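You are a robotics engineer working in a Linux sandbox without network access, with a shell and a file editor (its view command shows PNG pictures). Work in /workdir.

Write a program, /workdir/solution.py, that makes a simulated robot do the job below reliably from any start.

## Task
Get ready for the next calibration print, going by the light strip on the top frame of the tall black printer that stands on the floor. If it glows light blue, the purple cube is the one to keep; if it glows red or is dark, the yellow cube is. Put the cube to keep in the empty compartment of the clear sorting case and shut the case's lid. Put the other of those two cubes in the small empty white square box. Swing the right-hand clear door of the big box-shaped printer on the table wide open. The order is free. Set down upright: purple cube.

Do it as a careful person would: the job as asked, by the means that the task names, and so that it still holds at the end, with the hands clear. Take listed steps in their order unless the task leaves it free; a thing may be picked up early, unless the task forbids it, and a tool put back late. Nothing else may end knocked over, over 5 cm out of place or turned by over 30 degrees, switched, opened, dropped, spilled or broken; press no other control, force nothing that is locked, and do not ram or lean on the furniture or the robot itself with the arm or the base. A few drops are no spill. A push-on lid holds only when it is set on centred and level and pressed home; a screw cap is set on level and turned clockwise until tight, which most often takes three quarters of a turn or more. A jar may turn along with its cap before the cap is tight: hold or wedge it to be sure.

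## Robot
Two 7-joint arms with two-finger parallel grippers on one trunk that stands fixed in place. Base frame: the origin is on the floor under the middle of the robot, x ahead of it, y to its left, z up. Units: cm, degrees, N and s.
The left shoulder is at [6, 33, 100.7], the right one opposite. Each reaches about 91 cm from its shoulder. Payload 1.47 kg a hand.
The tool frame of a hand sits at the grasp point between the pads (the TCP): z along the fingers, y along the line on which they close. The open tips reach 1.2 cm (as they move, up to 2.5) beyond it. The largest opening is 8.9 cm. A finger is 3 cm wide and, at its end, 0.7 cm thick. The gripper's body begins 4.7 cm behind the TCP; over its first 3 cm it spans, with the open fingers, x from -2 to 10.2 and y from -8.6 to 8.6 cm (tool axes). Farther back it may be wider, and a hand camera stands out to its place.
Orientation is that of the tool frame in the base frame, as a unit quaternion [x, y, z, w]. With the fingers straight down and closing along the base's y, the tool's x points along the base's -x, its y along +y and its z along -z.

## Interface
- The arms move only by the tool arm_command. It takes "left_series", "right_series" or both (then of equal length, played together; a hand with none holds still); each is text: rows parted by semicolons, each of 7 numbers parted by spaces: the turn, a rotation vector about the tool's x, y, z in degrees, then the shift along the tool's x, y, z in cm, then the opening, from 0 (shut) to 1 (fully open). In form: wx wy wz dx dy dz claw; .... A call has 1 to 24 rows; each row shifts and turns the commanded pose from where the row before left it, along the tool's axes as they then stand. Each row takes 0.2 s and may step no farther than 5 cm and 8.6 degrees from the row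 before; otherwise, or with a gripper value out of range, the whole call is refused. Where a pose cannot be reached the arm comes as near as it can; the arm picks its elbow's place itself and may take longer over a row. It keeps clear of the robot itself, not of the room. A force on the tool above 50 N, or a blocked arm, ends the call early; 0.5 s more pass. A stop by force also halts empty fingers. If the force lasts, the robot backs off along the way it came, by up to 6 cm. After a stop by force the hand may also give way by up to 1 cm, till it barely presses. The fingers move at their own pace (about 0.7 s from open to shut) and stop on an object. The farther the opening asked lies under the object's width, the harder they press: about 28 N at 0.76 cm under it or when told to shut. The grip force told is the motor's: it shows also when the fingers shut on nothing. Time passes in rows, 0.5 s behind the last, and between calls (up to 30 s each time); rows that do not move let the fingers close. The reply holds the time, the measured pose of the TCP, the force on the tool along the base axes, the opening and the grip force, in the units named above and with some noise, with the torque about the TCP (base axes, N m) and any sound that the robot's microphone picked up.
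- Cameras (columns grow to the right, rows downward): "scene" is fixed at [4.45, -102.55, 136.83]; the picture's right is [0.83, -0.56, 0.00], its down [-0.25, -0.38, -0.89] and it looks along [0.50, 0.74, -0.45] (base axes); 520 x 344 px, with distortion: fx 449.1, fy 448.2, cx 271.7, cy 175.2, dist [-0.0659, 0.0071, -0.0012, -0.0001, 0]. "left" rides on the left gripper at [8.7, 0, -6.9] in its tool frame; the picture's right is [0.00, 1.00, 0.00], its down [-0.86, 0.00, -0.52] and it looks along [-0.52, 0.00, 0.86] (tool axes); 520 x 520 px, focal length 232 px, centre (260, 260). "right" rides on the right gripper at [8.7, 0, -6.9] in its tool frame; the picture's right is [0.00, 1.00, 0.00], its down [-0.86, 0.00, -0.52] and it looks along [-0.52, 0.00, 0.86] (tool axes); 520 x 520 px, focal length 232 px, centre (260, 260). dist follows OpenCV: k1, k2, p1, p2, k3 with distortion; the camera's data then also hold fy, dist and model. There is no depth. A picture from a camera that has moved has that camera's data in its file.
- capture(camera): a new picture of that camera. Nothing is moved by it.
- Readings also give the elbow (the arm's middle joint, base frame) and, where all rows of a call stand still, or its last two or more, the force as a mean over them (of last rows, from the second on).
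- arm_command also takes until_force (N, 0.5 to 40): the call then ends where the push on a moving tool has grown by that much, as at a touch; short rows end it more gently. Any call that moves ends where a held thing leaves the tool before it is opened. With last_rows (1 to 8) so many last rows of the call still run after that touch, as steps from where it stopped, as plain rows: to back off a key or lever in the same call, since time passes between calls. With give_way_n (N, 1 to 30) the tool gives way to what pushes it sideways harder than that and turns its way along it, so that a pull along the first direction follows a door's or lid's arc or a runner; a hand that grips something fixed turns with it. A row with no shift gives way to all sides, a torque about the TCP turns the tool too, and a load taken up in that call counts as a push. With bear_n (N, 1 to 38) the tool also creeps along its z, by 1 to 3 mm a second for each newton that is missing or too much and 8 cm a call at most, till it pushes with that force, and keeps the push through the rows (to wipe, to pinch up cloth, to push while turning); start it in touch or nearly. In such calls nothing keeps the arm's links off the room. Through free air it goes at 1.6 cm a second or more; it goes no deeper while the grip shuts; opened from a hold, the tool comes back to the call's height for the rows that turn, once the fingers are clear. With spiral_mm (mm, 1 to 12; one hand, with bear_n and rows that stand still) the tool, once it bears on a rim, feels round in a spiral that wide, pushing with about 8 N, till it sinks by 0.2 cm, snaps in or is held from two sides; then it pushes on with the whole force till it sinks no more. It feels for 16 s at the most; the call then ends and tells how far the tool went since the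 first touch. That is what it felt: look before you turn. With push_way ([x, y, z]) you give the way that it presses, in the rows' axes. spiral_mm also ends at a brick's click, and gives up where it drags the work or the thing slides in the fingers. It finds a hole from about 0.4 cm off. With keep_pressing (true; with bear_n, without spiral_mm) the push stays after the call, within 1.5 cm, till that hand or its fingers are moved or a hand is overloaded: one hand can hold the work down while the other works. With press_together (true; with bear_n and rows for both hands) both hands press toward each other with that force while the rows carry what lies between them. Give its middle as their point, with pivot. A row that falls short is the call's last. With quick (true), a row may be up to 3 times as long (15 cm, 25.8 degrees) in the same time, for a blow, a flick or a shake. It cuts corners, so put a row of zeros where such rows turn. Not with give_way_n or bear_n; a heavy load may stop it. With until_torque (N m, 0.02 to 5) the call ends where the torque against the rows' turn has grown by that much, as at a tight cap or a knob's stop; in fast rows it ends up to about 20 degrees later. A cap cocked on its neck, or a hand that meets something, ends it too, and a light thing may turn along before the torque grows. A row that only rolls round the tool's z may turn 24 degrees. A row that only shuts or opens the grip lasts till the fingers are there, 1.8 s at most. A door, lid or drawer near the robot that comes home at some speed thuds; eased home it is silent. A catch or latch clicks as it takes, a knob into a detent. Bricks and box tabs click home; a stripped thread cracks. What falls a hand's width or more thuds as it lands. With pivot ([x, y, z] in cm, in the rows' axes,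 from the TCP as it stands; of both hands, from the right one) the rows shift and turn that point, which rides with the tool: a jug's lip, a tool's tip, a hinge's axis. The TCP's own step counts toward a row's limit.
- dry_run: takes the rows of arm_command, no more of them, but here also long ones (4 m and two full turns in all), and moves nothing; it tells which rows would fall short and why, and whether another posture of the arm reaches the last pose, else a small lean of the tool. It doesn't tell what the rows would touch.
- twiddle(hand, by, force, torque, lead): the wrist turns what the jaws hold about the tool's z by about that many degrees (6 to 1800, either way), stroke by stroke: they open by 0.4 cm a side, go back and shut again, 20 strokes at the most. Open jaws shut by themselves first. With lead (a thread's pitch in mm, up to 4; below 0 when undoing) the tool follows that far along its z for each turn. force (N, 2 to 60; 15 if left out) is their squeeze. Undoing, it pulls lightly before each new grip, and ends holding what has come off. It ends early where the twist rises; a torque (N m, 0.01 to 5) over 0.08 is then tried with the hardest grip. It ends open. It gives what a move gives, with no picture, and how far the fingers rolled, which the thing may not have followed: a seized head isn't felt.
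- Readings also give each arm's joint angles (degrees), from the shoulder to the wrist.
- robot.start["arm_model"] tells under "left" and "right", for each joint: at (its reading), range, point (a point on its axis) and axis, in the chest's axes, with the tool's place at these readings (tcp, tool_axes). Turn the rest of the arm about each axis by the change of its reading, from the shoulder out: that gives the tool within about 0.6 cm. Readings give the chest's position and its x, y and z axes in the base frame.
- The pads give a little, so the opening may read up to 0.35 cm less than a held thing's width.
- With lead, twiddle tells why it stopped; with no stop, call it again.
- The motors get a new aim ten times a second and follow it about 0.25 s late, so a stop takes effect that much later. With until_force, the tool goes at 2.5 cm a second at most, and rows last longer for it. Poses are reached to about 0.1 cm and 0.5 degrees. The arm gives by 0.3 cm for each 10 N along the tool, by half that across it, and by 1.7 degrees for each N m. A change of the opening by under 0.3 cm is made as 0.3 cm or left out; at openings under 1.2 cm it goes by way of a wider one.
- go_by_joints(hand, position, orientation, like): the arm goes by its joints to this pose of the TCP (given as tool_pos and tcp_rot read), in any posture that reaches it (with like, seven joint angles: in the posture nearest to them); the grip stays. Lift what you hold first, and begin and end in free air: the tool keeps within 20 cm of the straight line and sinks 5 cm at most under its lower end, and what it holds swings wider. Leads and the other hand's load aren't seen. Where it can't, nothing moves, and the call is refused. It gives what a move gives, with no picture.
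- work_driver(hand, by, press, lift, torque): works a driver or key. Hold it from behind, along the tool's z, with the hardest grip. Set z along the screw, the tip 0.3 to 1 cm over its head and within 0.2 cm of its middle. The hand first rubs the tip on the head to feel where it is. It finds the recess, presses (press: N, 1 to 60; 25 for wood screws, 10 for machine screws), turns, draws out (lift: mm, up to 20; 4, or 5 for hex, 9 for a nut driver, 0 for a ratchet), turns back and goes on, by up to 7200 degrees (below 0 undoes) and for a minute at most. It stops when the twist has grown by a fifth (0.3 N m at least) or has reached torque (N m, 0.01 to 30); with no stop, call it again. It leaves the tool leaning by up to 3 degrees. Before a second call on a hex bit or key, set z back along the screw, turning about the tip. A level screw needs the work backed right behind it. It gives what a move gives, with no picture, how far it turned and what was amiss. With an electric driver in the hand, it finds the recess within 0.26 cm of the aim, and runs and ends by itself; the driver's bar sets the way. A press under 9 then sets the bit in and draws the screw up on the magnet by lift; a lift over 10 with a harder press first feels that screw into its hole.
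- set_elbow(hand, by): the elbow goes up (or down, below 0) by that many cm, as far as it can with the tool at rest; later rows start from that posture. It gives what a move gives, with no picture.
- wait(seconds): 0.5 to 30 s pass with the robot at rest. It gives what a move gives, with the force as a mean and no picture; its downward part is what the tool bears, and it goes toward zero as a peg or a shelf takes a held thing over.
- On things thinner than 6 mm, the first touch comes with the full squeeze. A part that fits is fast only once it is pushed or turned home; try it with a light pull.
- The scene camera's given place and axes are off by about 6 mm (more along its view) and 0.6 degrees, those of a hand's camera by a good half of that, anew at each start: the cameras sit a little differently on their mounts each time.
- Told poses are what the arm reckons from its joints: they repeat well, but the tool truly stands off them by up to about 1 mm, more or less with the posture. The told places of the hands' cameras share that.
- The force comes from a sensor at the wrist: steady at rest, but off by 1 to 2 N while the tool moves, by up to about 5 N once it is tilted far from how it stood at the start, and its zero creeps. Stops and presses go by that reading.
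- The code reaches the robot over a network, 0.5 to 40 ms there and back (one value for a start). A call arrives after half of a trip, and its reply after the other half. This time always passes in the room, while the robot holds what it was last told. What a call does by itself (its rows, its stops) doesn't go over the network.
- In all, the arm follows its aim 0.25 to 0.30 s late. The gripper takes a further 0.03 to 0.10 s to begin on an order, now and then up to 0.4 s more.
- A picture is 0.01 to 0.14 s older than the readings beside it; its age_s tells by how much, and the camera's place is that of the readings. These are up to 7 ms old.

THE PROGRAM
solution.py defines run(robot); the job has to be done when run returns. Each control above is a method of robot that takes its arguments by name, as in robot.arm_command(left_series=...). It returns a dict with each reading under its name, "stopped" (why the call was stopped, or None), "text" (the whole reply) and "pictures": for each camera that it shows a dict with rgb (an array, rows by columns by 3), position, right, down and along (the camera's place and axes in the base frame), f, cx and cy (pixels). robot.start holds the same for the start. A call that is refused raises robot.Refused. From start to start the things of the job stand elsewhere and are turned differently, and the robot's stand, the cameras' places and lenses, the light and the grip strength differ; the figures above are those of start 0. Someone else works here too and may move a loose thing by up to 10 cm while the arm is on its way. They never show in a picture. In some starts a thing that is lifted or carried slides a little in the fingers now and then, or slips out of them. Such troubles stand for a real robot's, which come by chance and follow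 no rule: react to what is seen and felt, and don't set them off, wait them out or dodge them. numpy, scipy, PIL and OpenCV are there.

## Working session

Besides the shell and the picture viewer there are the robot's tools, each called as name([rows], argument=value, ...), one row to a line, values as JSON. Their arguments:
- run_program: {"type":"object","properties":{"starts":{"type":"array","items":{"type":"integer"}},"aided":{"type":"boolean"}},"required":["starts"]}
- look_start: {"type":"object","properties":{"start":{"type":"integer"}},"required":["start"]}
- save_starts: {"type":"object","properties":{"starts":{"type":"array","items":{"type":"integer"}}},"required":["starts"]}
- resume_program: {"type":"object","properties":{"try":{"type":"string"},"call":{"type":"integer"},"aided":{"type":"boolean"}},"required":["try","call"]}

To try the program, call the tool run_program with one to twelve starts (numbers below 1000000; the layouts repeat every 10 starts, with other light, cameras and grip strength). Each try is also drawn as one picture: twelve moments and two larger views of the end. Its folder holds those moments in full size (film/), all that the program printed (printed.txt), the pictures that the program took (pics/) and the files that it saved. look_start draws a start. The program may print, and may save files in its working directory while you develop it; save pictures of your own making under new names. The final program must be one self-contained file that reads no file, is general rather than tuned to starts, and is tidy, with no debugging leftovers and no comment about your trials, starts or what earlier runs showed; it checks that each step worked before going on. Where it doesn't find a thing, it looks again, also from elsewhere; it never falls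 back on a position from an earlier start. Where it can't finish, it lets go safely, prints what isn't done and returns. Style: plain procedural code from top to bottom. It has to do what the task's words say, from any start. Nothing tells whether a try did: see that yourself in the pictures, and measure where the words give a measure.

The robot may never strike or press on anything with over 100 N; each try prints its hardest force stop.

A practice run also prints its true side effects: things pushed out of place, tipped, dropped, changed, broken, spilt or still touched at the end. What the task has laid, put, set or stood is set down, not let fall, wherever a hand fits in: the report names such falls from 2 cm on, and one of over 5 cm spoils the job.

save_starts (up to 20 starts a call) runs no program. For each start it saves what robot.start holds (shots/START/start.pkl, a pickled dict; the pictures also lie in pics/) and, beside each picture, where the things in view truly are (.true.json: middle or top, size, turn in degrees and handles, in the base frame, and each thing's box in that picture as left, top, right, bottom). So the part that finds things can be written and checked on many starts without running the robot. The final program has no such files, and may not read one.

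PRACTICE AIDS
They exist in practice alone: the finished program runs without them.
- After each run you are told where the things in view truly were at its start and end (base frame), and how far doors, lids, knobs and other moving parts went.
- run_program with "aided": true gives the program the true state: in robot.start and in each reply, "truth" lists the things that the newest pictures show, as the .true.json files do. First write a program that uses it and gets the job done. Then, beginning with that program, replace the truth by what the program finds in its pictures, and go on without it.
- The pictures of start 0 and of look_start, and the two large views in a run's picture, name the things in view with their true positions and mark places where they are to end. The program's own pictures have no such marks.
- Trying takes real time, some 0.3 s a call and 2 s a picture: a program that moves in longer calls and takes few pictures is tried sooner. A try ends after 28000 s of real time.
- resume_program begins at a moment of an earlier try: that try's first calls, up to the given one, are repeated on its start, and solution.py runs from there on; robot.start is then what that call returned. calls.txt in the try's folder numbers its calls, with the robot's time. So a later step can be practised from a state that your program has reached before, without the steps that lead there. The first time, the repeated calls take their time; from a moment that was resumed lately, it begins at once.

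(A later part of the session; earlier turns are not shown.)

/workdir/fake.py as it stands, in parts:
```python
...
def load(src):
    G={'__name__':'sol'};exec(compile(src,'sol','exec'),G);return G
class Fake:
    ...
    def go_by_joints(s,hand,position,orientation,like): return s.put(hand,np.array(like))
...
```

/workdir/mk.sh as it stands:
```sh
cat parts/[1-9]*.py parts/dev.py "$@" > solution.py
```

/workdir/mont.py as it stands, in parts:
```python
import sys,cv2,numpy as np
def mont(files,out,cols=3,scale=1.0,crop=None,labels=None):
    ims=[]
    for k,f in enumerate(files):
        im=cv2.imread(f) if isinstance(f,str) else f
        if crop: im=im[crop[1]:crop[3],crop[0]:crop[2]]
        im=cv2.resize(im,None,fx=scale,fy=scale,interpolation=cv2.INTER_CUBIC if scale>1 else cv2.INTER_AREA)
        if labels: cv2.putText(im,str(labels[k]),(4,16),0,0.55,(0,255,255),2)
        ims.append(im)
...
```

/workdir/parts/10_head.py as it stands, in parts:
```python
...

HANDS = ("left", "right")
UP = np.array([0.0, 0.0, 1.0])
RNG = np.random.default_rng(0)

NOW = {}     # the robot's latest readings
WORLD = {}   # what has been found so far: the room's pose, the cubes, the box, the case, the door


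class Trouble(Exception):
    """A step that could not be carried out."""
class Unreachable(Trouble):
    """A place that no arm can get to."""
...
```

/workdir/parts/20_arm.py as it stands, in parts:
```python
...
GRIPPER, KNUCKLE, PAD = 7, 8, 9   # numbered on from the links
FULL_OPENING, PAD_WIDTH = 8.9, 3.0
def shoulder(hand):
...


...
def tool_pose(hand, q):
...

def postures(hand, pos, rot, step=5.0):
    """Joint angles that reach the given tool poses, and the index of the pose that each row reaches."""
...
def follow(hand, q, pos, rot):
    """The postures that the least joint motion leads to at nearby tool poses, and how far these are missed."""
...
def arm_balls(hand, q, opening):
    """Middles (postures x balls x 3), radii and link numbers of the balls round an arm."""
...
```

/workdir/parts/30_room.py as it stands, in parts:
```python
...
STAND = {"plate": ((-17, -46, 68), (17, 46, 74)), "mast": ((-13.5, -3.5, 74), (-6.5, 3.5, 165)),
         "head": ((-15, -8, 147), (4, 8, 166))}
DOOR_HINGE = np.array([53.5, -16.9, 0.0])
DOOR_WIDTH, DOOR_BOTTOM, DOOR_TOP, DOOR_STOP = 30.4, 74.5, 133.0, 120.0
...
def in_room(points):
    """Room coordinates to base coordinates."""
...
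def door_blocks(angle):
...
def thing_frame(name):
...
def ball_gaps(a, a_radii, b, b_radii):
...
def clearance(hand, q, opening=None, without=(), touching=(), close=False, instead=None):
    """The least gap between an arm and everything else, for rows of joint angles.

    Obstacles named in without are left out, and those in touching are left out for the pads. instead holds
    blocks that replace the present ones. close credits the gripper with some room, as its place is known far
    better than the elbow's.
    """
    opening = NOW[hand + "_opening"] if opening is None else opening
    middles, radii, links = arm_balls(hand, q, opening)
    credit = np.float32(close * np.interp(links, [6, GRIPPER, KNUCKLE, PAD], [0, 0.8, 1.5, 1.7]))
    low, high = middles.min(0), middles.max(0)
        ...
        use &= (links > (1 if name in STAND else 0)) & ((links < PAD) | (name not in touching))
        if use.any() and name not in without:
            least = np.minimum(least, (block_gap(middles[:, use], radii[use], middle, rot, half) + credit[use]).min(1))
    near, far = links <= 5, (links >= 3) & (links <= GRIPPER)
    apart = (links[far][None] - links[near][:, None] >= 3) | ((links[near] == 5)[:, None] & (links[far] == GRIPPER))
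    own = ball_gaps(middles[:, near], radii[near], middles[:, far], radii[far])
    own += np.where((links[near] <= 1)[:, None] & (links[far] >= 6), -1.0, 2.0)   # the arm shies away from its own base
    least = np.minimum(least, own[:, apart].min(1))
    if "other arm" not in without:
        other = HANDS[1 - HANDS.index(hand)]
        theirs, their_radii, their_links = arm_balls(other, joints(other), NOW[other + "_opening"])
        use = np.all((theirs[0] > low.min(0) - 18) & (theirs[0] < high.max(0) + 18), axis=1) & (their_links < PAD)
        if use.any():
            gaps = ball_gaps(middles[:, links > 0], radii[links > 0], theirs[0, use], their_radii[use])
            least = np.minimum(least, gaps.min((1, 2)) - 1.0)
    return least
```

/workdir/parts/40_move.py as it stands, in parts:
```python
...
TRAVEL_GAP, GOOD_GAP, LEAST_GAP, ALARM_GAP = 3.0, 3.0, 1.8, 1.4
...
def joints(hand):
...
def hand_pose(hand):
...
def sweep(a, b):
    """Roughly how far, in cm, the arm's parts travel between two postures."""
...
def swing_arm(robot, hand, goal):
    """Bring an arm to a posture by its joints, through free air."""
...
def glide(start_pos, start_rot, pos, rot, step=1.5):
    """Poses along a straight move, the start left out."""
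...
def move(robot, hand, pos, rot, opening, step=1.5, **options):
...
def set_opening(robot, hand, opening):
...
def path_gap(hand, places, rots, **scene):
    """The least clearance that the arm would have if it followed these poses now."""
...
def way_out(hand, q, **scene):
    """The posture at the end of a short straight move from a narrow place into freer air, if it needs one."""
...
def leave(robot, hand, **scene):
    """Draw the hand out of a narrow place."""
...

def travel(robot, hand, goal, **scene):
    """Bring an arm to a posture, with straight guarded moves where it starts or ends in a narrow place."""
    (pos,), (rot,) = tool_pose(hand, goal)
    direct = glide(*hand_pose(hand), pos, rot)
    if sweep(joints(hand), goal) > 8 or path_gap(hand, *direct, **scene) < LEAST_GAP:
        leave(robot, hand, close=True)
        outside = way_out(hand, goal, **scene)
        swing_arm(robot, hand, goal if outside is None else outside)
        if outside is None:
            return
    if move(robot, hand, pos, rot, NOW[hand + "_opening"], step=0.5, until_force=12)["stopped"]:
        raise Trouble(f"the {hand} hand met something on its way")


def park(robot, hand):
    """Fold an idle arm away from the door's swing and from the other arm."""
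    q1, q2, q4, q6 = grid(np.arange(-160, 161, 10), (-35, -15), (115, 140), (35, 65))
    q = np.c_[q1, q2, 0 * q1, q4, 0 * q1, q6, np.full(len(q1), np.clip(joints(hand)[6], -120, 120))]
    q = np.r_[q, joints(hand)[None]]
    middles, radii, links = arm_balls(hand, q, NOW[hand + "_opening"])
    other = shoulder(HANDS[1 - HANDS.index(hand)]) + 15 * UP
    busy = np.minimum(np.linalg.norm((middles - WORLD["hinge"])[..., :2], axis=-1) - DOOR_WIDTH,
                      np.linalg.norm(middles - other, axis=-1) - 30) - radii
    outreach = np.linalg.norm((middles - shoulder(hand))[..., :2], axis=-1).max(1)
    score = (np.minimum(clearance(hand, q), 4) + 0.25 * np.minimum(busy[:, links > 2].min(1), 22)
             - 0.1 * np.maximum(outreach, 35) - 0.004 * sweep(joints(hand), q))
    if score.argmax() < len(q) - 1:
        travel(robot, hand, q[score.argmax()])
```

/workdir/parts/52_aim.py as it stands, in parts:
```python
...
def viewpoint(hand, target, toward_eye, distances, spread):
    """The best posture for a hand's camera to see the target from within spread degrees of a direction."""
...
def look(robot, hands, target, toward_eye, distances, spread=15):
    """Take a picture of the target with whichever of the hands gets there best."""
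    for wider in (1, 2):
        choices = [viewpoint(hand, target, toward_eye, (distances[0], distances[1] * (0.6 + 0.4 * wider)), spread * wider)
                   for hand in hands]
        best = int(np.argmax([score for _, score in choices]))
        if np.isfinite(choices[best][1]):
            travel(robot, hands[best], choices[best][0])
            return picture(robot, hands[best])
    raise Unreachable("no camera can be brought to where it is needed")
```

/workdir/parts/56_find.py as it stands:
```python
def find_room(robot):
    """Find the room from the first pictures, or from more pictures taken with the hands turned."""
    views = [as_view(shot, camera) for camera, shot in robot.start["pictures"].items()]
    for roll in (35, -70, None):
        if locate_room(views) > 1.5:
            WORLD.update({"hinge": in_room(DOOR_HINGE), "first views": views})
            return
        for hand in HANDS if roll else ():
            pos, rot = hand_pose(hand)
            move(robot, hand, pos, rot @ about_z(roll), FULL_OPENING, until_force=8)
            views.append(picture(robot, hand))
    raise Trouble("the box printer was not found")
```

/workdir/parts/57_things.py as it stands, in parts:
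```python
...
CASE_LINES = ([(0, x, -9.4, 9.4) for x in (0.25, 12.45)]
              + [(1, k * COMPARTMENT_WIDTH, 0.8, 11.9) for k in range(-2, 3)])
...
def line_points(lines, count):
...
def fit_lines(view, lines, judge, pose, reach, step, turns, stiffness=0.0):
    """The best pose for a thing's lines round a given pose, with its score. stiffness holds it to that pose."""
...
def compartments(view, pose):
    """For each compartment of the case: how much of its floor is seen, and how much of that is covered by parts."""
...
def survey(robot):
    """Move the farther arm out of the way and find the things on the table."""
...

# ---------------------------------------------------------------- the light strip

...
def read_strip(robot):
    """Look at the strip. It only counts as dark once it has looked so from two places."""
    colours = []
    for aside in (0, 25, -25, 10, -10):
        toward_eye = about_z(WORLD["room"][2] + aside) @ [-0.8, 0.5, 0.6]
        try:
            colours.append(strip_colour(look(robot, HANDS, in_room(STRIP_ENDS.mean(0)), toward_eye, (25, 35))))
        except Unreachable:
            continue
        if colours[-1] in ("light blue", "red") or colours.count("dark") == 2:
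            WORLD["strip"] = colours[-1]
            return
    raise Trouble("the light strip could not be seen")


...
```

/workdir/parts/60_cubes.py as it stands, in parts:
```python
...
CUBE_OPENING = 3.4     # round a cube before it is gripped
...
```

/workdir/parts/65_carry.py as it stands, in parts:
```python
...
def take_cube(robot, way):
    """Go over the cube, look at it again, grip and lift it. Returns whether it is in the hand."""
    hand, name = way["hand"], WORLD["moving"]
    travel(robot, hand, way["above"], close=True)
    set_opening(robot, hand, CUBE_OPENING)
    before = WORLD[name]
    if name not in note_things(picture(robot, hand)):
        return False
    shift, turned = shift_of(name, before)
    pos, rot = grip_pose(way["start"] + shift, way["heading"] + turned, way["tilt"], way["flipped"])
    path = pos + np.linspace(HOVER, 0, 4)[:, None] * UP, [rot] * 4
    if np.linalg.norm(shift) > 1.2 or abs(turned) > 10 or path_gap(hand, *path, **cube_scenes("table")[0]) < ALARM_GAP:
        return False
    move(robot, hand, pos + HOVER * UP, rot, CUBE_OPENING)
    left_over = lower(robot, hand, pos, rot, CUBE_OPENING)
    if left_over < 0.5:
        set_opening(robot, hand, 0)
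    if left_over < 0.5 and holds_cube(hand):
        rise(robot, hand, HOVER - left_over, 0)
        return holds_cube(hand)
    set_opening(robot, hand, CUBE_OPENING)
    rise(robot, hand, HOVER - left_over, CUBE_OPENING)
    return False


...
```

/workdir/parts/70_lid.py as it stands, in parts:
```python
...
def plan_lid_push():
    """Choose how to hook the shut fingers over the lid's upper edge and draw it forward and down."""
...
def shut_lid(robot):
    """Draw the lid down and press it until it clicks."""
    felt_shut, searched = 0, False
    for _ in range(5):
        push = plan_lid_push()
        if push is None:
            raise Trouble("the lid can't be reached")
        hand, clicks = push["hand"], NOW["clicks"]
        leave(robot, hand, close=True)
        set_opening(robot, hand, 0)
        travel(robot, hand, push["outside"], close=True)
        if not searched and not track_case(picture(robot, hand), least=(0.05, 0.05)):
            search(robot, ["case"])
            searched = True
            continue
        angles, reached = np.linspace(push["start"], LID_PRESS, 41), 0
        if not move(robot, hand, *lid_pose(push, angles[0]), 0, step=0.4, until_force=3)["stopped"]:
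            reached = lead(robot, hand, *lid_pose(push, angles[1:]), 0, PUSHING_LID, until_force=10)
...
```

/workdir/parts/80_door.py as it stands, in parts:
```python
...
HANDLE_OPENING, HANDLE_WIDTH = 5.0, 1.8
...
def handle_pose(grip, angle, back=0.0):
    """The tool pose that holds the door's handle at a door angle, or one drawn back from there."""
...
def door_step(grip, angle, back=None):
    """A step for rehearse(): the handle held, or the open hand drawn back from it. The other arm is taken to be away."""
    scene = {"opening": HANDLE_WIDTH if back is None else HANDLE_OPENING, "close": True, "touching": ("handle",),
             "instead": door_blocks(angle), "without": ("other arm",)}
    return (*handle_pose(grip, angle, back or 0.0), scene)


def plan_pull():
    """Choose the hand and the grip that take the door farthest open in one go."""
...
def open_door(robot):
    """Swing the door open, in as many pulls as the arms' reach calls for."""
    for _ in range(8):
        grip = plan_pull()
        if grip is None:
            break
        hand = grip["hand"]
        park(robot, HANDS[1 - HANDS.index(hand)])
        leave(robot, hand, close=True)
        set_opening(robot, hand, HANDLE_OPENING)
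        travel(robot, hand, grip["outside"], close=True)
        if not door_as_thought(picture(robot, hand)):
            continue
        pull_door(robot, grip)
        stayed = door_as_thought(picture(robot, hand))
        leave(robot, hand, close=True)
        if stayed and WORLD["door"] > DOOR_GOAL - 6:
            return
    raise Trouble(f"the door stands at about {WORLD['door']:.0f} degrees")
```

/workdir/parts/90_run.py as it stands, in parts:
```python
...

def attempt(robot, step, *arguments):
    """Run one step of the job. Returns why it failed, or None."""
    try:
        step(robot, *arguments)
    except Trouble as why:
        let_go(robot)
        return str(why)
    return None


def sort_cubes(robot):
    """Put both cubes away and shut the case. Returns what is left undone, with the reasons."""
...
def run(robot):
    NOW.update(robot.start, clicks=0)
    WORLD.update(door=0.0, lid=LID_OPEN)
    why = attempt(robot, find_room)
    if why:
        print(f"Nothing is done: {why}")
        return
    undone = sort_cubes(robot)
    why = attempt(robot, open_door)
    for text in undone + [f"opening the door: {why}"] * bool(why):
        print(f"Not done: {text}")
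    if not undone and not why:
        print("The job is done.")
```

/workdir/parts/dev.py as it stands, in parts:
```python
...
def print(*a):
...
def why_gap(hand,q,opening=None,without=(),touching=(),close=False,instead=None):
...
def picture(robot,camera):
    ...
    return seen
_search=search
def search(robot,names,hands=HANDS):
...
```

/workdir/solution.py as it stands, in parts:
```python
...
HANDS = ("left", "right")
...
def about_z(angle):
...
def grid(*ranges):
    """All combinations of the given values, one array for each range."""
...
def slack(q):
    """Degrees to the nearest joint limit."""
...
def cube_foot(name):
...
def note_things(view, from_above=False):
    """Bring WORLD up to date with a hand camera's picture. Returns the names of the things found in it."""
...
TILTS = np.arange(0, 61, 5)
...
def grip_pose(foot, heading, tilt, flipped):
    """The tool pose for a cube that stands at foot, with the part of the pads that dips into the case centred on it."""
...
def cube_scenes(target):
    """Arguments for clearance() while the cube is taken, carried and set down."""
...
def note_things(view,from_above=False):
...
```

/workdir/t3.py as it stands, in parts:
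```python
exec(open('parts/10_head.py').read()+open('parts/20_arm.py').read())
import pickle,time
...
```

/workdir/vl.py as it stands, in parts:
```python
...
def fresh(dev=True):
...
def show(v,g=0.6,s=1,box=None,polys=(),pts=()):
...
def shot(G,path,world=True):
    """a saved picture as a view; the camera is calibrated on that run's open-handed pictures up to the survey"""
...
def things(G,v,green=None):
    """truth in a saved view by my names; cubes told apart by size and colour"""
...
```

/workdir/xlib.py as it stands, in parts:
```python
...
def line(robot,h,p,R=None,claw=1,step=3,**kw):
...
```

View /workdir/runs/015_start32/film.png

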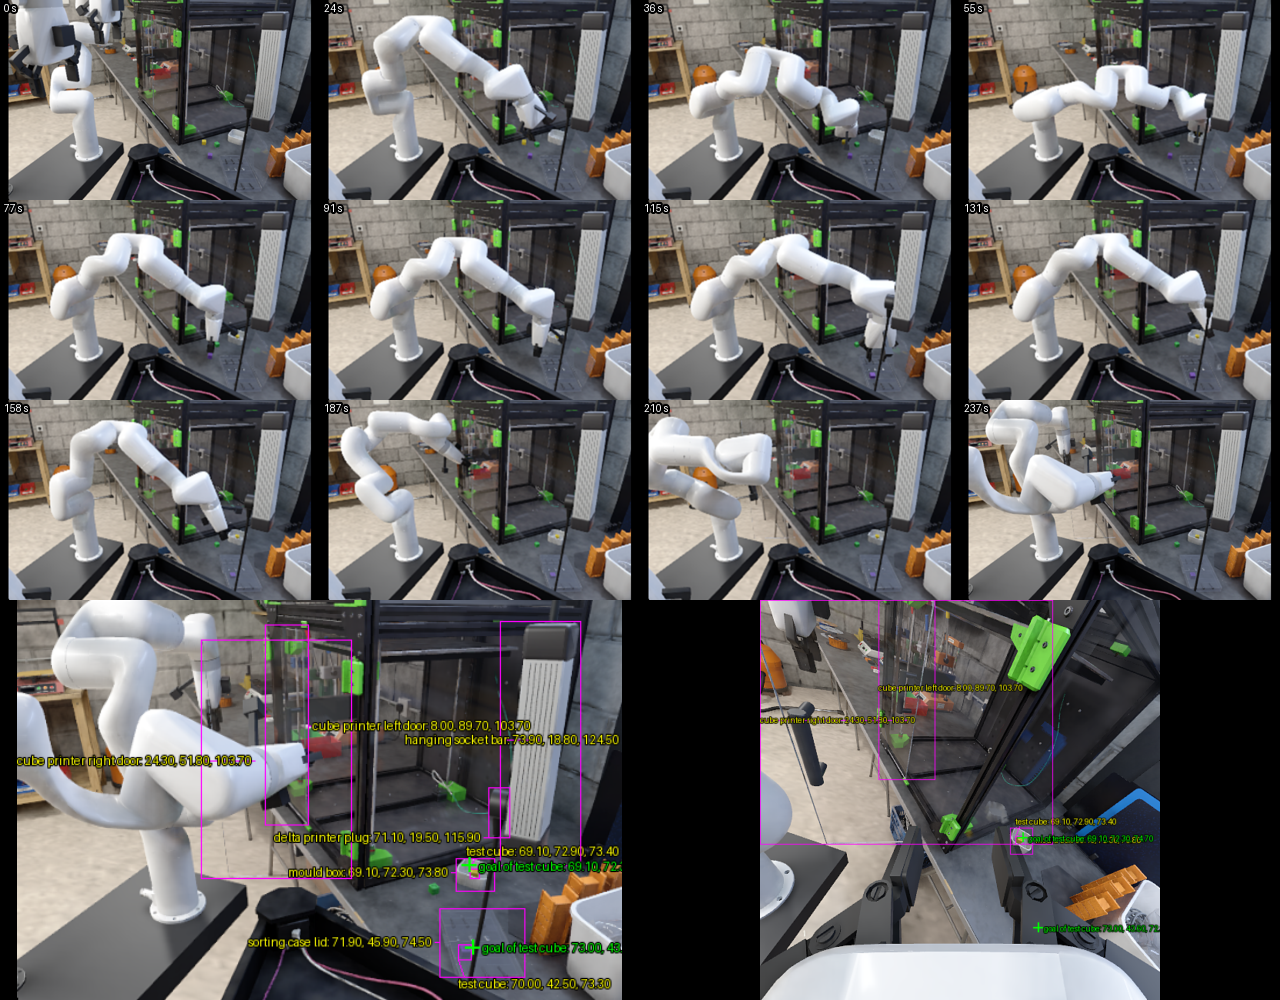

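```bash
cd /workdir && cat > x5.py <<'E'

def run(robot):
    NOW.update(robot.start, clicks=0)
    WORLD.update(door=69.0, lid=0.0, room=(-10.61,31.82,45.0)); WORLD["hinge"]=in_room(DOOR_HINGE)
    WORLD["case"]=(*in_room([74.3,-51.1,72])[:2],200.7)
    q0=joints('right')
    def armgap(q):
        m,r,l=arm_balls('right',q,5.0);t,tr,tl=arm_balls('left',joints('left'),5.0)
        g=ball_gaps(m,r,t[0],tr)[0];i,j=np.unravel_index(g.argmin(),g.shape);return round(float(g.min()),1),int(l[i]),int(tl[j])
    print('now',armgap(q0))
    grip={'swivel':-20.,'tilt':80.,'flipped':1.,'rise':0.}
    q,_=postures('right',*handle_pose(grip,69.0,4),step=6)
    g=clearance('right',q,close=True)
    q=q[g>1.5]; q=q[np.argsort(sweep(q0,q))][:6]
    for k in q: print('goal',k,armgap(k),clearance('right',k,close=True))
    goal=q[0]
    for s in np.linspace(0,1,9)[1:]:
        k=q0+s*(goal-q0);pos,rot=tool_pose('right',k)
        if clearance('right',k,close=True)[0]<1.0: print('skip',s,armgap(k));continue
        try:
            r=robot.go_by_joints(hand='right',position=pos[0].tolist(),orientation=Rotation.from_matrix(rot[0]).as_quat().tolist(),like=k.tolist());NOW.update(r)
            print('ok',s,armgap(k),armgap(joints('right')),abs(joints('right')-k).max(),r['stopped'])
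        except robot.Refused as e: print('refused',s,armgap(k),e)
E
sh mk.sh x5.py
```

```text
(no output)
```

resume_program(try="runs/015_start32", call=124)

```text
start 32: the program crashed; ended at 229 s after 0 calls; force stops 0; side effects: none; picture: runs/016_start32/film.png
truly, at the start (base frame, cm): test cube middle [58.6, 52.7, 73.1], turned 7.0 degrees; sorting case compartment top [73.0, 43.7, 72.3], turned -69.0 degrees; sorting case lid middle [79.2, 48.7, 81.0], turned to 100.0 degrees (shut 0.0, open 170.0); test cube middle [53.6, 62.7, 73.0], turned -168.0 degrees; mould box middle [69.1, 72.3, 73.8], turned 166.0 degrees; cube printer right door middle [28.3, 69.4, 103.7], turned to 0.0 degrees (shut 0.0, open 120.0); delta printer plug middle [71.1, 19.5, 115.9], turned -105.0 degrees
truly, at the end (base frame, cm): test cube middle [70.0, 42.5, 73.3], turned -70.0 degrees; sorting case compartment top [73.0, 43.6, 72.3], turned -69.0 degrees; sorting case lid middle [71.9, 45.9, 74.5], turned to 0.9 degrees (shut 0.0, open 170.0); test cube middle [69.1, 72.9, 73.4], turned -180.0 degrees; mould box middle [69.1, 72.3, 73.8], turned 166.0 degrees; cube printer right door middle [24.3, 51.8, 103.7], turned to 69.0 degrees (shut 0.0, open 120.0); cube printer left door middle [8.0, 89.7, 103.7], turned to 0.0 degrees (shut 0.0, open 120.0); delta printer plug middle [71.1, 19.5, 115.9], turned -105.0 degrees
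truly, parts that move: sorting case lid turns from 0 (shut) to 170 (open) degrees: 100 at the start, 0.6 to 100 on the way, 0.9 at the end; cube printer right door turns from 0 (shut) to 120 (open) degrees: 0 at the start, 0 to 69 on the way, 69 at the end; cube printer left door turns from 0 (shut) to 120 (open) degrees: 0 at the start, 0 to 0 on the way, 0 at the end; cube printer bed slides from -40 (shut) to 340 (open) mm: 0.1 at the start, 0.1 to 0.1 on the way, 0.1 at the end
now (3.6, 8, 2)
Traceback (most recent call last):
  File "solution.py", line 1820, in run
    goal=q[0]
         ~^^^
IndexError: index 0 is out of bounds for axis 0 with size 0
```

```bash
cd /workdir && cat > x5.py <<'E'

def run(robot):
    NOW.update(robot.start, clicks=0)
    WORLD.update(door=69.0, lid=0.0, room=(-10.61,31.82,45.0)); WORLD["hinge"]=in_room(DOOR_HINGE)
    WORLD["case"]=(*in_room([74.3,-51.1,72])[:2],200.7)
    def armgap(q):
        m,r,l=arm_balls('right',q,5.0);t,tr,tl=arm_balls('left',joints('left'),5.0)
        g=ball_gaps(m,r,t[0],tr)[0];i,j=np.unravel_index(g.argmin(),g.shape);return round(float(g.min()),1),int(l[i]),int(tl[j])
    grip={'swivel':-20.,'tilt':80.,'flipped':1.,'rise':0.}
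    for back in (0,2,4):
        q,_=postures('right',*handle_pose(grip,69.0,back),step=6)
        k=q[np.argsort(sweep(joints('right'),q))][0]
        print('goal',back,k,armgap(k),why_gap('right',k,close=True))
    p0,R0=hand_pose('right')
    for d in ([3,0,0],[0,0,0],[-0.7,0,0],[-1.4,0,0],[-2,0,0],[0,3,0],[0,6,0],[-1,6,0]):
        k=follow('right',joints('right'),(p0+d)[None],R0[None])[0][0];pos,rot=tool_pose('right',k)
        if clearance('right',k,close=True)[0]<0.2: print('skip',d,armgap(k));continue
        try:
            r=robot.go_by_joints(hand='right',position=pos[0].tolist(),orientation=Rotation.from_matrix(rot[0]).as_quat().tolist(),like=k.tolist());NOW.update(r)
            print('ok',d,armgap(k),armgap(joints('right')),abs(joints('right')-k).max().round(1),r['stopped'])
        except robot.Refused as e: print('refused',d,armgap(k),e)
E
sh mk.sh x5.py
```

```text
(no output)
```

resume_program(try="runs/015_start32", call=124)

```text
start 32: the program ran to its end; ended at 237 s after 8 calls; force stops 0; side effects: none; picture: runs/017_start32/film.png
truly, at the start (base frame, cm): test cube middle [58.6, 52.7, 73.1], turned 7.0 degrees; sorting case compartment top [73.0, 43.7, 72.3], turned -69.0 degrees; sorting case lid middle [79.2, 48.7, 81.0], turned to 100.0 degrees (shut 0.0, open 170.0); test cube middle [53.6, 62.7, 73.0], turned -168.0 degrees; mould box middle [69.1, 72.3, 73.8], turned 166.0 degrees; cube printer right door middle [28.3, 69.4, 103.7], turned to 0.0 degrees (shut 0.0, open 120.0); delta printer plug middle [71.1, 19.5, 115.9], turned -105.0 degrees
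truly, at the end (base frame, cm): test cube middle [70.0, 42.5, 73.3], turned -70.0 degrees; sorting case compartment top [73.0, 43.6, 72.3], turned -69.0 degrees; sorting case lid middle [71.9, 45.9, 74.5], turned to 0.9 degrees (shut 0.0, open 170.0); test cube middle [69.1, 72.9, 73.4], turned -180.0 degrees; mould box middle [69.1, 72.3, 73.8], turned 166.0 degrees; cube printer right door middle [24.3, 51.8, 103.7], turned to 69.0 degrees (shut 0.0, open 120.0); cube printer left door middle [8.0, 89.7, 103.7], turned to 0.0 degrees (shut 0.0, open 120.0)
truly, parts that move: sorting case lid turns from 0 (shut) to 170 (open) degrees: 100 at the start, 0.9 to 100 on the way, 0.9 at the end; cube printer right door turns from 0 (shut) to 120 (open) degrees: 0 at the start, 0 to 69 on the way, 69 at the end; cube printer left door turns from 0 (shut) to 120 (open) degrees: 0 at the start, 0 to 0 on the way, 0 at the end
goal 0 [  71.47   29.99   13.8    84.42  143.24   15.31 -152.9 ] (-8.1, 7, 2) [(2.5, 'door', 'L9', 'raw 0.8'), (2.8, 'handle', 'L9', 'raw 1.1'), (13.8, 'mast', 'L3', 'raw 13.8')]
goal 2 [  74.39   25.35    8.85   90.6   143.35   18.17 -150.57] (-7.9, 7, 2) [(3.2, 'handle', 'L9', 'raw 1.5'), (4.4, 'door', 'L9', 'raw 2.7'), (13.4, 'mast', 'L5', 'raw 13.4')]
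goal 4 [  70.14   21.66   12.76   95.56  144.31   18.96 -152.6 ] (-7.0, 7, 2) [(4.3, 'handle', 'L9', 'raw 2.6'), (6.2, 'door', 'L9', 'raw 4.5'), (12.9, 'mast', 'L5', 'raw 12.9')]
ok [3, 0, 0] (6.5, 8, 2) (6.5, 8, 2) 0.3 None
ok [0, 0, 0] (3.6, 8, 2) (3.7, 8, 2) 0.3 None
ok [-0.7, 0, 0] (2.9, 8, 2) (2.9, 8, 2) 0.2 None
ok [-1.4, 0, 0] (2.2, 8, 2) (2.3, 8, 2) 0.1 None
ok [-2, 0, 0] (1.7, 8, 2) (1.7, 8, 2) 0.1 None
ok [0, 3, 0] (3.2, 8, 2) (3.2, 8, 2) 0.3 None
ok [0, 6, 0] (3.7, 8, 2) (3.6, 8, 2) 0.2 None
ok [-1, 6, 0] (2.8, 8, 2) (2.8, 8, 2) 0.1 None
```

```bash
cd /workdir && for d in runs/*_start{2,12,22}; do echo $d; grep -h "plan_pull" $d/log.txt $d/printed.txt 2>/dev/null | cut -c1-170|head -4; done; cat t18.py
```

```text
runs/002_start2
runs/011_start2
>> plan_pull [] {'score': (9.4), 'gap': (2.25), 'hand': 'left', 'end': (75.4), 'swivel': (-10.0), 'tilt': (60.0), 'flipped': (0.0), 'rise': (0.0)} 1.7s
>> plan_pull [] {'score': (15.49), 'gap': (2.76), 'hand': 'left', 'end': (116.0), 'swivel': (0.0), 'tilt': (70.0), 'flipped': (0.0), 'rise': (-1.5)} 2.8s
runs/*_start12
runs/013_start22
from vl import *
G=fake.load(open('solution.py').read());globals().update({k:G[k] for k in G if not k.startswith('__')})
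for i in map(int,sys.argv[1:]):
    start_views(G,i);WORLD.update(room=tl.STAND[i],door=0.,lid=0.);WORLD['hinge']=in_room(DOOR_HINGE);print('layout',i)
    for a in (0,25,50,70,90,105):
        WORLD['door']=float(a);print(a,end=' ');plan_pull()
```

```bash
cd /workdir && sh mk.sh && cat > t40.py <<'E'
from vl import *
G=fake.load(open('solution.py').read());globals().update({k:G[k] for k in G if not k.startswith('__')})
v=shot(G,'/workdir/runs/015_start34/shot02.pkl');note_things(v,True);WORLD['moving']='yellow'
print(WORLD['room'],joints('left'),joints('right'))
foot=cube_foot('yellow')
for hand in HANDS:
  for skew in (-30,-20,-10,0,10,20,30):
    back, heading, tilt, flipped = grid( (0, 0.4, 0.8), np.arange(0, 360, 90), TILTS, (0, 1))
    heading += WORLD['yellow'][2]+skew
    start = foot - about_z(heading)[..., 0] * back[:, None]
    q,index=postures(hand,*grip_pose(start,heading,tilt,flipped),step=10)
    if not len(q): continue
    gap=np.minimum(clearance(hand,q,**cube_scenes('table')[0]),1+.25*slack(q));k=gap.argmax();i=index[k]
    print(hand,skew,len(q),(gap>1.8).sum(),gap[k].round(2),back[i],heading[i].round(),tilt[i],flipped[i],why_gap(hand,q[k],**cube_scenes('table')[0]))
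E
python3 t40.py; grep -h -A9 "skew': (-\?10" runs/01[45]*/log.txt | grep "g 2[0-9]" | grep "rows 1 " | cut -c1-140
```

```text
(np.float64(-0.3757925493379304), np.float64(5.141259939227503), np.float64(-0.04115542949829984)) [ 49.6  47.4  10.2  63.8 -46.7  43.   55.3] [129.5 -62.2  59.1 129.2  51.4 145.9  85.8]
left -30 685 0 -1.13 0.4 -5.0 40.0 0.0 [(-1.1, 'printer', 'L7', 'raw -1.9'), (-1.0, 'right hinges', 'L6', 'raw -1.0'), (1.2, 'door', 'L5', 'raw 1.2')]
left -20 792 0 0.32 0.8 5.0 60.0 1.0 [(0.3, 'printer', 'L7', 'raw -0.5'), (0.5, 'right hinges', 'L5', 'raw 0.5'), (2.4, 'door', 'L5', 'raw 2.4')]
left -10 618 0 -4.2 0.0 285.0 30.0 0.0 [(-4.2, 'printer', 'L6', 'raw -4.2'), (-3.4, 'door', 'L5', 'raw -3.4'), (-1.0, 'handle', 'L5', 'raw -1.0')]
left 0 854 0 -4.2 0.0 295.0 25.0 0.0 [(-4.2, 'printer', 'L6', 'raw -4.2'), (-3.6, 'door', 'L5', 'raw -3.6'), (0.1, 'right hinges', 'L6', 'raw 0.1')]
left 10 1400 0 -4.2 0.0 305.0 25.0 0.0 [(-4.2, 'printer', 'L6', 'raw -4.2'), (-3.9, 'door', 'L5', 'raw -3.9'), (-2.0, 'right hinges', 'L6', 'raw -2.0')]
left 20 1737 0 -4.2 0.0 315.0 25.0 0.0 [(-4.2, 'printer', 'L6', 'raw -4.2'), (-4.0, 'right hinges', 'L6', 'raw -4.0'), (-3.8, 'door', 'L5', 'raw -3.8')]
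left 30 1741 0 -4.2 0.0 325.0 25.0 0.0 [(-4.2, 'printer', 'L6', 'raw -4.2'), (-4.0, 'door', 'L6', 'raw -4.0'), (-3.7, 'right hinges', 'L6', 'raw -3.7')]
right -30 6242 4 2.1 0.8 85.0 45.0 1.0 [(2.3, 'delta side 2', 'L4', 'raw 2.3'), (2.3, 'green', 'L9', 'raw 0.6'), (3.4, 'delta side 0', 'L3', 'raw 3.4')]
right -20 6314 6 1.99 0.8 95.0 50.0 1.0 [(2.0, 'green', 'L9', 'raw 0.3'), (2.4, 'delta side 2', 'L4', 'raw 2.4'), (2.7, 'delta side 0', 'L3', 'raw 2.7')]
right -10 6378 2 1.82 0.8 105.0 30.0 0.0 [(1.8, 'delta side 2', 'L3', 'raw 1.8'), (1.9, 'delta side 0', 'L3', 'raw 1.9'), (2.0, 'green', 'L9', 'raw 0.3')]
right 0 6248 19 2.36 0.8 25.0 60.0 1.0 [(2.4, 'printer', 'L8', 'raw 0.9'), (2.4, 'purple', 'L7', 'raw 1.6'), (2.8, 'table', 'L7', 'raw 2.0')]
right 10 6283 4 1.97 0.0 35.0 60.0 1.0 [(2.0, 'purple', 'L7', 'raw 1.2'), (2.3, 'green', 'L9', 'raw 0.6'), (2.8, 'table', 'L7', 'raw 2.0')]
right 20 6327 0 1.34 0.4 45.0 55.0 1.0 [(1.8, 'purple', 'L7', 'raw 1.0'), (2.4, 'green', 'L9', 'raw 0.7'), (3.5, 'printer', 'L9', 'raw 1.8')]
right 30 5917 6 2.35 0.8 55.0 50.0 1.0 [(2.4, 'green', 'L9', 'raw 0.7'), (2.6, 'purple', 'L7', 'raw 1.8'), (2.9, 'delta side 2', 'L4', 'raw 2.9')]
```

```bash
cd /workdir && python3 - <<'E'
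def sub(p,a,b,n=1):
    s=open(p).read();assert s.count(a)>=1,(p,a);open(p,'w').write(s.replace(a,b) if n==0 else s.replace(a,b,n))
sub('parts/10_head.py','''WORLD = {}   # what has been found so far: the room's pose, the cubes, the box, the case, the door
''','''WORLD = {}   # what has been found so far: the room's pose, the cubes, the box, the case, the door
REST = {}    # the posture in which each arm waits while the other one works
''')
sub('parts/30_room.py','''    if "other arm" not in without:
        other = HANDS[1 - HANDS.index(hand)]
        theirs, their_radii, their_links = arm_balls(other, joints(other), NOW[other + "_opening"])
        use = np.all((theirs[0] > low.min(0) - 18) & (theirs[0] < high.max(0) + 18), axis=1) & (their_links < PAD)
        if use.any():
            gaps = ball_gaps(middles[:, links > 0], radii[links > 0], theirs[0, use], their_radii[use])
            least = np.minimum(least, gaps.min((1, 2)) - 1.0)
    return least''','''    other = OTHER[hand]
    theirs, their_radii, their_links = arm_balls(other, REST.get(other, joints(other)), NOW[other + "_opening"])
    use = np.all((theirs[0] > low.min(0) - 18) & (theirs[0] < high.max(0) + 18), axis=1) & (their_links < PAD)
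    if use.any():
        gaps = ball_gaps(middles[:, links > 0], radii[links > 0], theirs[0, use], their_radii[use])
        least = np.minimum(least, gaps.min((1, 2)) - 1.0)
    return least''')
sub('parts/30_room.py','''    """The least gap between an arm and everything else, for rows of joint angles.
''','''    """The least gap between an arm and everything else, for rows of joint angles, with the other arm at rest.
''')
sub('parts/10_head.py','''HANDS = ("left", "right")
''','''HANDS = ("left", "right")
OTHER = {"left": "right", "right": "left"}
''')
s=open('parts/40_move.py').read()
i=s.index('def travel(')
s=s[:i]+'''def travel(robot, hand, goal, **scene):
    """Bring an arm to a posture, with straight guarded moves where it starts or ends in a narrow place."""
    (pos,), (rot,) = tool_pose(hand, goal)
    direct = glide(*hand_pose(hand), pos, rot)
    if sweep(joints(hand), goal) > 8 or path_gap(hand, *direct, **scene) < LEAST_GAP:
        leave(robot, hand, close=True)
        outside = way_out(hand, goal, **scene)
        swing_arm(robot, hand, goal if outside is None else outside)
        if outside is None:
            return
    if move(robot, hand, pos, rot, NOW[hand + "_opening"], step=0.5, until_force=12)["stopped"]:
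        raise Trouble(f"the {hand} hand met something on its way")


def make_way(robot, hand):
    """Send the other arm back to its rest before this one works."""
    other = OTHER[hand]
    if sweep(joints(other), REST[other]) > 3:
        travel(robot, other, REST[other])
        REST[other] = joints(other)


def fold_arms(robot):
    """Give each arm a rest away from the door's swing and from the other arm, and bring it there."""
    for hand in HANDS:
        q1, q2, q4, q6 = grid(np.arange(-160, 161, 10), (-35, -15), (115, 140), (35, 65))
        q = np.c_[q1, q2, 0 * q1, q4, 0 * q1, q6, np.full(len(q1), np.clip(joints(hand)[6], -120, 120))]
        middles, radii, links = arm_balls(hand, q, FULL_OPENING)
        busy = np.minimum(np.linalg.norm((middles - WORLD["hinge"])[..., :2], axis=-1) - DOOR_WIDTH,
                          np.linalg.norm(middles - shoulder(OTHER[hand]) - 15 * UP, axis=-1) - 30) - radii
        outreach = np.linalg.norm((middles - shoulder(hand))[..., :2], axis=-1).max(1)
        score = (np.minimum(clearance(hand, q), 4) + 0.25 * np.minimum(busy[:, links > 2].min(1), 22)
                 - 0.1 * np.maximum(outreach, 35) - 0.004 * sweep(joints(hand), q))
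        if hand not in REST:
            travel(robot, hand, q[score.argmax()])
            REST[hand] = joints(hand)
'''
open('parts/40_move.py','w').write(s)
sub('parts/52_aim.py','''            travel(robot, hands[best]''','''            make_way(robot, hands[best])
            travel(robot, hands[best]''')
sub('parts/65_carry.py','''    travel(robot, hand, way["above"], close=True)''','''    make_way(robot, hand)
    travel(robot, hand, way["above"], close=True)''')
sub('parts/70_lid.py','''        leave(robot, hand, close=True)
        set_opening(robot, hand, 0)''','''        make_way(robot, hand)
        leave(robot, hand, close=True)
        set_opening(robot, hand, 0)''')
sub('parts/80_door.py','park(robot, HANDS[1 - HANDS.index(hand)])','make_way(robot, hand)')
sub('parts/80_door.py','''             "instead": door_blocks(angle), "without": ("other arm",)}''','''             "instead": door_blocks(angle)}''')
sub('parts/80_door.py',' The other arm is taken to be away.','')
E
grep -n "hands\b\|survey" parts/*.py
```

```text
parts/52_aim.py:29:def look(robot, hands, target, toward_eye, distances, spread=15):
parts/52_aim.py:30:    """Take a picture of the target with whichever of the hands gets there best."""
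parts/52_aim.py:33:                   for hand in hands]
parts/52_aim.py:36:            make_way(robot, hands[best])
parts/52_aim.py:37:            travel(robot, hands[best], choices[best][0])
parts/52_aim.py:38:            return picture(robot, hands[best])
parts/56_find.py:4:    """Find the room from the first pictures, or from more pictures taken with the hands turned."""
parts/57_things.py:230:def search(robot, names, hands=HANDS):
parts/57_things.py:241:            missing -= note_things(look(robot, hands if k < 4 else HANDS, target, toward_eye, (28, 38)), from_above=True)
parts/57_things.py:249:def survey(robot):
parts/90_run.py:6:    """Set down what a hand still holds, open the fingers and draw the hands out of narrow places."""
parts/90_run.py:31:    why = attempt(robot, read_strip) or attempt(robot, survey)
parts/dev.py:72:def search(robot,names,hands=HANDS):
parts/dev.py:74:    return _search(robot,names,hands)
```

```bash
cd /workdir && cat > ed.py <<'E'
def sub(p,a,b):
    p='/workdir/parts/'+p;s=open(p).read();assert s.count(a)==1,(p,a,s.count(a));open(p,'w').write(s.replace(a,b))
E
python3 - <<'E'
import sys;sys.path.insert(0,'/workdir')
from ed import sub
sub('40_move.py','''def make_way(robot, hand):
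    """Send the other arm back to its rest before this one works."""
    other = OTHER[hand]
    if sweep(joints(other), REST[other]) > 3:
        travel(robot, other, REST[other])
        REST[other] = joints(other)
''','''def bring(robot, hand, goal, opening, **scene):
    """Send the other arm back to its rest, and bring this one to a posture with its fingers at the opening."""
    other = OTHER[hand]
    if sweep(joints(other), REST[other]) > 3:
        travel(robot, other, REST[other])
        REST[other] = joints(other)
    if abs(NOW[hand + "_opening"] - opening) > 0.3:
        if NOW[hand + "_opening"] < opening:
            leave(robot, hand, close=True)
        set_opening(robot, hand, opening)
    travel(robot, hand, goal, **scene)
''')
sub('40_move.py','''    (pos,), (rot,) = tool_pose(hand, goal)
    direct =''','''    if clearance(hand, goal, close=True)[0] < ALARM_GAP / 2:
        raise Trouble(f"there is no room where the {hand} arm was to go")
    (pos,), (rot,) = tool_pose(hand, goal)
    direct =''')
s=open('parts/52_aim.py').read();i=s.index('def look(')
open('parts/52_aim.py','w').write(s[:i]+'''def look(robot, target, toward_eye, distances, spread=15):
    """Take a picture of the target with whichever hand gets there best."""
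    for wider in (1, 2):
        near, far = distances
        choices = {hand: viewpoint(hand, target, toward_eye, (near, far * (0.6 + 0.4 * wider)), spread * wider)
                   for hand in HANDS}
        hand = max(HANDS, key=lambda hand: choices[hand][1])
        if np.isfinite(choices[hand][1]):
            bring(robot, hand, choices[hand][0], NOW[hand + "_opening"])
            return picture(robot, hand)
    raise Unreachable("no camera can be brought to where it is needed")
''')
sub('57_things.py','def search(robot, names, hands=HANDS):','def search(robot, names):')
sub('57_things.py','look(robot, hands if k < 4 else HANDS, target,','look(robot, target,')
sub('57_things.py','look(robot, HANDS, in_room','look(robot, in_room')
s=open('parts/57_things.py').read();i=s.index('def survey(');j=s.index('# ---------------------------------------------------------------- the light strip')
open('parts/57_things.py','w').write(s[:i]+s[j:])
sub('65_carry.py','''    make_way(robot, hand)
    travel(robot, hand, way["above"], close=True)
    set_opening(robot, hand, CUBE_OPENING)
''','''    bring(robot, hand, way["above"], CUBE_OPENING, close=True)
''')
sub('70_lid.py','''        make_way(robot, hand)
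        leave(robot, hand, close=True)
        set_opening(robot, hand, 0)
        travel(robot, hand, push["outside"], close=True)
''','''        bring(robot, hand, push["outside"], 0, close=True)
''')
sub('80_door.py','''        make_way(robot, hand)
        leave(robot, hand, close=True)
        set_opening(robot, hand, HANDLE_OPENING)
        travel(robot, hand, grip["outside"], close=True)
''','''        bring(robot, hand, grip["outside"], HANDLE_OPENING, close=True)
''')
sub('56_find.py','''WORLD.update({"hinge": in_room(DOOR_HINGE), "first views": views})''','''WORLD["hinge"] = in_room(DOOR_HINGE)''')
sub('90_run.py','''def attempt(robot, step, *arguments):
    """Run one step of the job. Returns why it failed, or None."""
    try:
        step(robot, *arguments)
    except Trouble as why:
        let_go(robot)
        return str(why)
    return None
''','''def attempt(robot, step, *arguments):
    """Run one step of the job, a second time if need be. Returns why it failed, or None."""
    for _ in range(2):
        try:
            step(robot, *arguments)
            return None
        except Trouble as trouble:
            why = str(trouble)
            let_go(robot)
    return why
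''')
sub('90_run.py','attempt(robot, survey)','attempt(robot, search, ("case", "box", "purple", "yellow"))')
sub('90_run.py','why = attempt(robot, find_room)','why = attempt(robot, find_room) or attempt(robot, fold_arms)')
sub('dev.py','def search(robot,names,hands=HANDS):','def search(robot,names):')
sub('dev.py','_search(robot,names,hands)','_search(robot,names)')
sub('dev.py','''_search=search''','''_let_go=let_go
def let_go(robot):
    import sys
    print('TROUBLE t=%.0f'%NOW['time'],sys.exc_info()[1]);_let_go(robot)
_search=search''')
E
sh mk.sh; cat > t41.py <<'E'
from vl import *
import os
os.chdir('/tmp')
for i in map(int,sys.argv[1:]):
    G=fresh();globals().update({k:G[k] for k in G if not k.startswith('__')})
    R=fake.Fake(G,i);WORLD.update(room=tl.STAND[i%10],door=0.,lid=100.);WORLD['hinge']=in_room(DOOR_HINGE)
    fold_arms(R);print('layout',i,'t',NOW['time'],{k:v.round() for k,v in REST.items()},[clearance(h,joints(h)).round(1) for h in HANDS])
    WORLD['case']=(*in_room([74.3,-51.1,72])[:2],155.7+WORLD['room'][2]);p=plan_lid_push();print('  lid',p and (p['hand'],p['gap'].round(1)))
    WORLD['lid']=0.;out=[]
    for a in (0,25,50,60,70,80,90,105):
        WORLD['door']=float(a);p=plan_pull();out.append('%d:%s'%(a,p and '%s%.0f'%(p['hand'][0],p['end'])))
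    print('  door',*out,flush=True)
E
python3 t41.py 0 1 2 3 4
```

```text
layout 0 t 12.0 {'left': array([ -20.,  -35.,   -0.,  140.,   -0.,   65., -120.]), 'right': array([ -70.,  -35.,   -0.,  115.,   -0.,   65., -120.])} [array([6.6]), array([6.6])]
  lid ('right', np.float64(3.4))
  door 0:r116 25:r116 50:r116 60:r116 70:r116 80:r116 90:r116 105:r116
layout 1 t 10.0 {'left': array([ -20.,  -35.,   -0.,  140.,   -0.,   65., -120.]), 'right': array([ -70.,  -35.,   -0.,  115.,   -0.,   65., -120.])} [array([6.6]), array([6.6])]
  lid ('right', np.float64(2.9))
  door 0:r116 25:r116 50:r116 60:r116 70:r116 80:r116 90:r116 105:r116
layout 2 t 7.0 {'left': array([-120.,  -35.,   -0.,  140.,   -0.,   65.,  120.]), 'right': array([  20.,  -35.,    0.,  140.,    0.,   65., -120.])} [array([7.]), array([4.7])]
  lid ('left', np.float64(3.7))
  door 0:l70 25:l116 50:l116 60:l116 70:l116 80:l116 90:l116 105:l116
layout 3 t 10.0 {'left': array([ -30.,  -35.,   -0.,  140.,   -0.,   65., -120.]), 'right': array([-70., -35.,  -0., 115.,  -0.,  65., 120.])} [array([5.7]), array([7.])]
  lid ('right', np.float64(3.4))
  door 0:r81 25:r116 50:r116 60:r116 70:r116 80:r116 90:r116 105:r116
layout 4 t 14.0 {'left': array([ -30.,  -35.,   -0.,  140.,   -0.,   65., -120.]), 'right': array([ -60.,  -35.,   -0.,  115.,   -0.,   65., -120.])} [array([6.6]), array([6.6])]
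  lid ('right', np.float64(3.7))
  door 0:r116 25:r116 50:r116 60:r116 70:r116 80:r116 90:r116 105:r116
```

```bash
cd /workdir && cat > t42.py <<'E'
from vl import *
G=fresh();globals().update({k:G[k] for k in G if not k.startswith('__')})
ims=[]
for f in sys.argv[1:]:
    v=shot(G,'/workdir/runs/'+f+'.pkl');T=things(G,v);polys=[]
    if 'case' in WORLD:
        o,R=thing_frame('case');P=line_points(CASE_LINES,2).reshape(-1,2,3)
        pose = fit_lines(v, CASE_LINES, wall_evidence, WORLD["case"], 1.0, 0.1, np.arange(-2, 2.1, 0.5), 0.1)[1]
        print(f,[fit_lines(v, [line for line in CASE_LINES if line[0] == axis], wall_evidence, pose, 0, 0.1, [0])[0] for axis in (0, 1)],np.array(pose),T.get('case'),compartments(v,WORLD['case']))
    ims.append(show(v,0.7,1.3))
cv2.imwrite('v/a.png',np.concatenate(ims,1))
E
python3 t42.py 015_start35/shot05 015_start35/shot07
```

```text
015_start35/shot05 [np.float32(0.0), np.float32(0.0)] [ 79.37 -51.21 155.49] [ 79.3  -51.1  155.75   0.  ] (array([0., 0., 0., 0.]), array([0., 0., 0., 0.]))
015_start35/shot07 [np.float32(0.33153534), np.float32(0.0931368)] [ 79.28 -51.39 154.49] [ 79.3  -51.1  155.75   0.  ] (array([0.37, 0.54, 1.  , 0.96]), array([0.21, 0.06, 0.  , 0.16]))
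```

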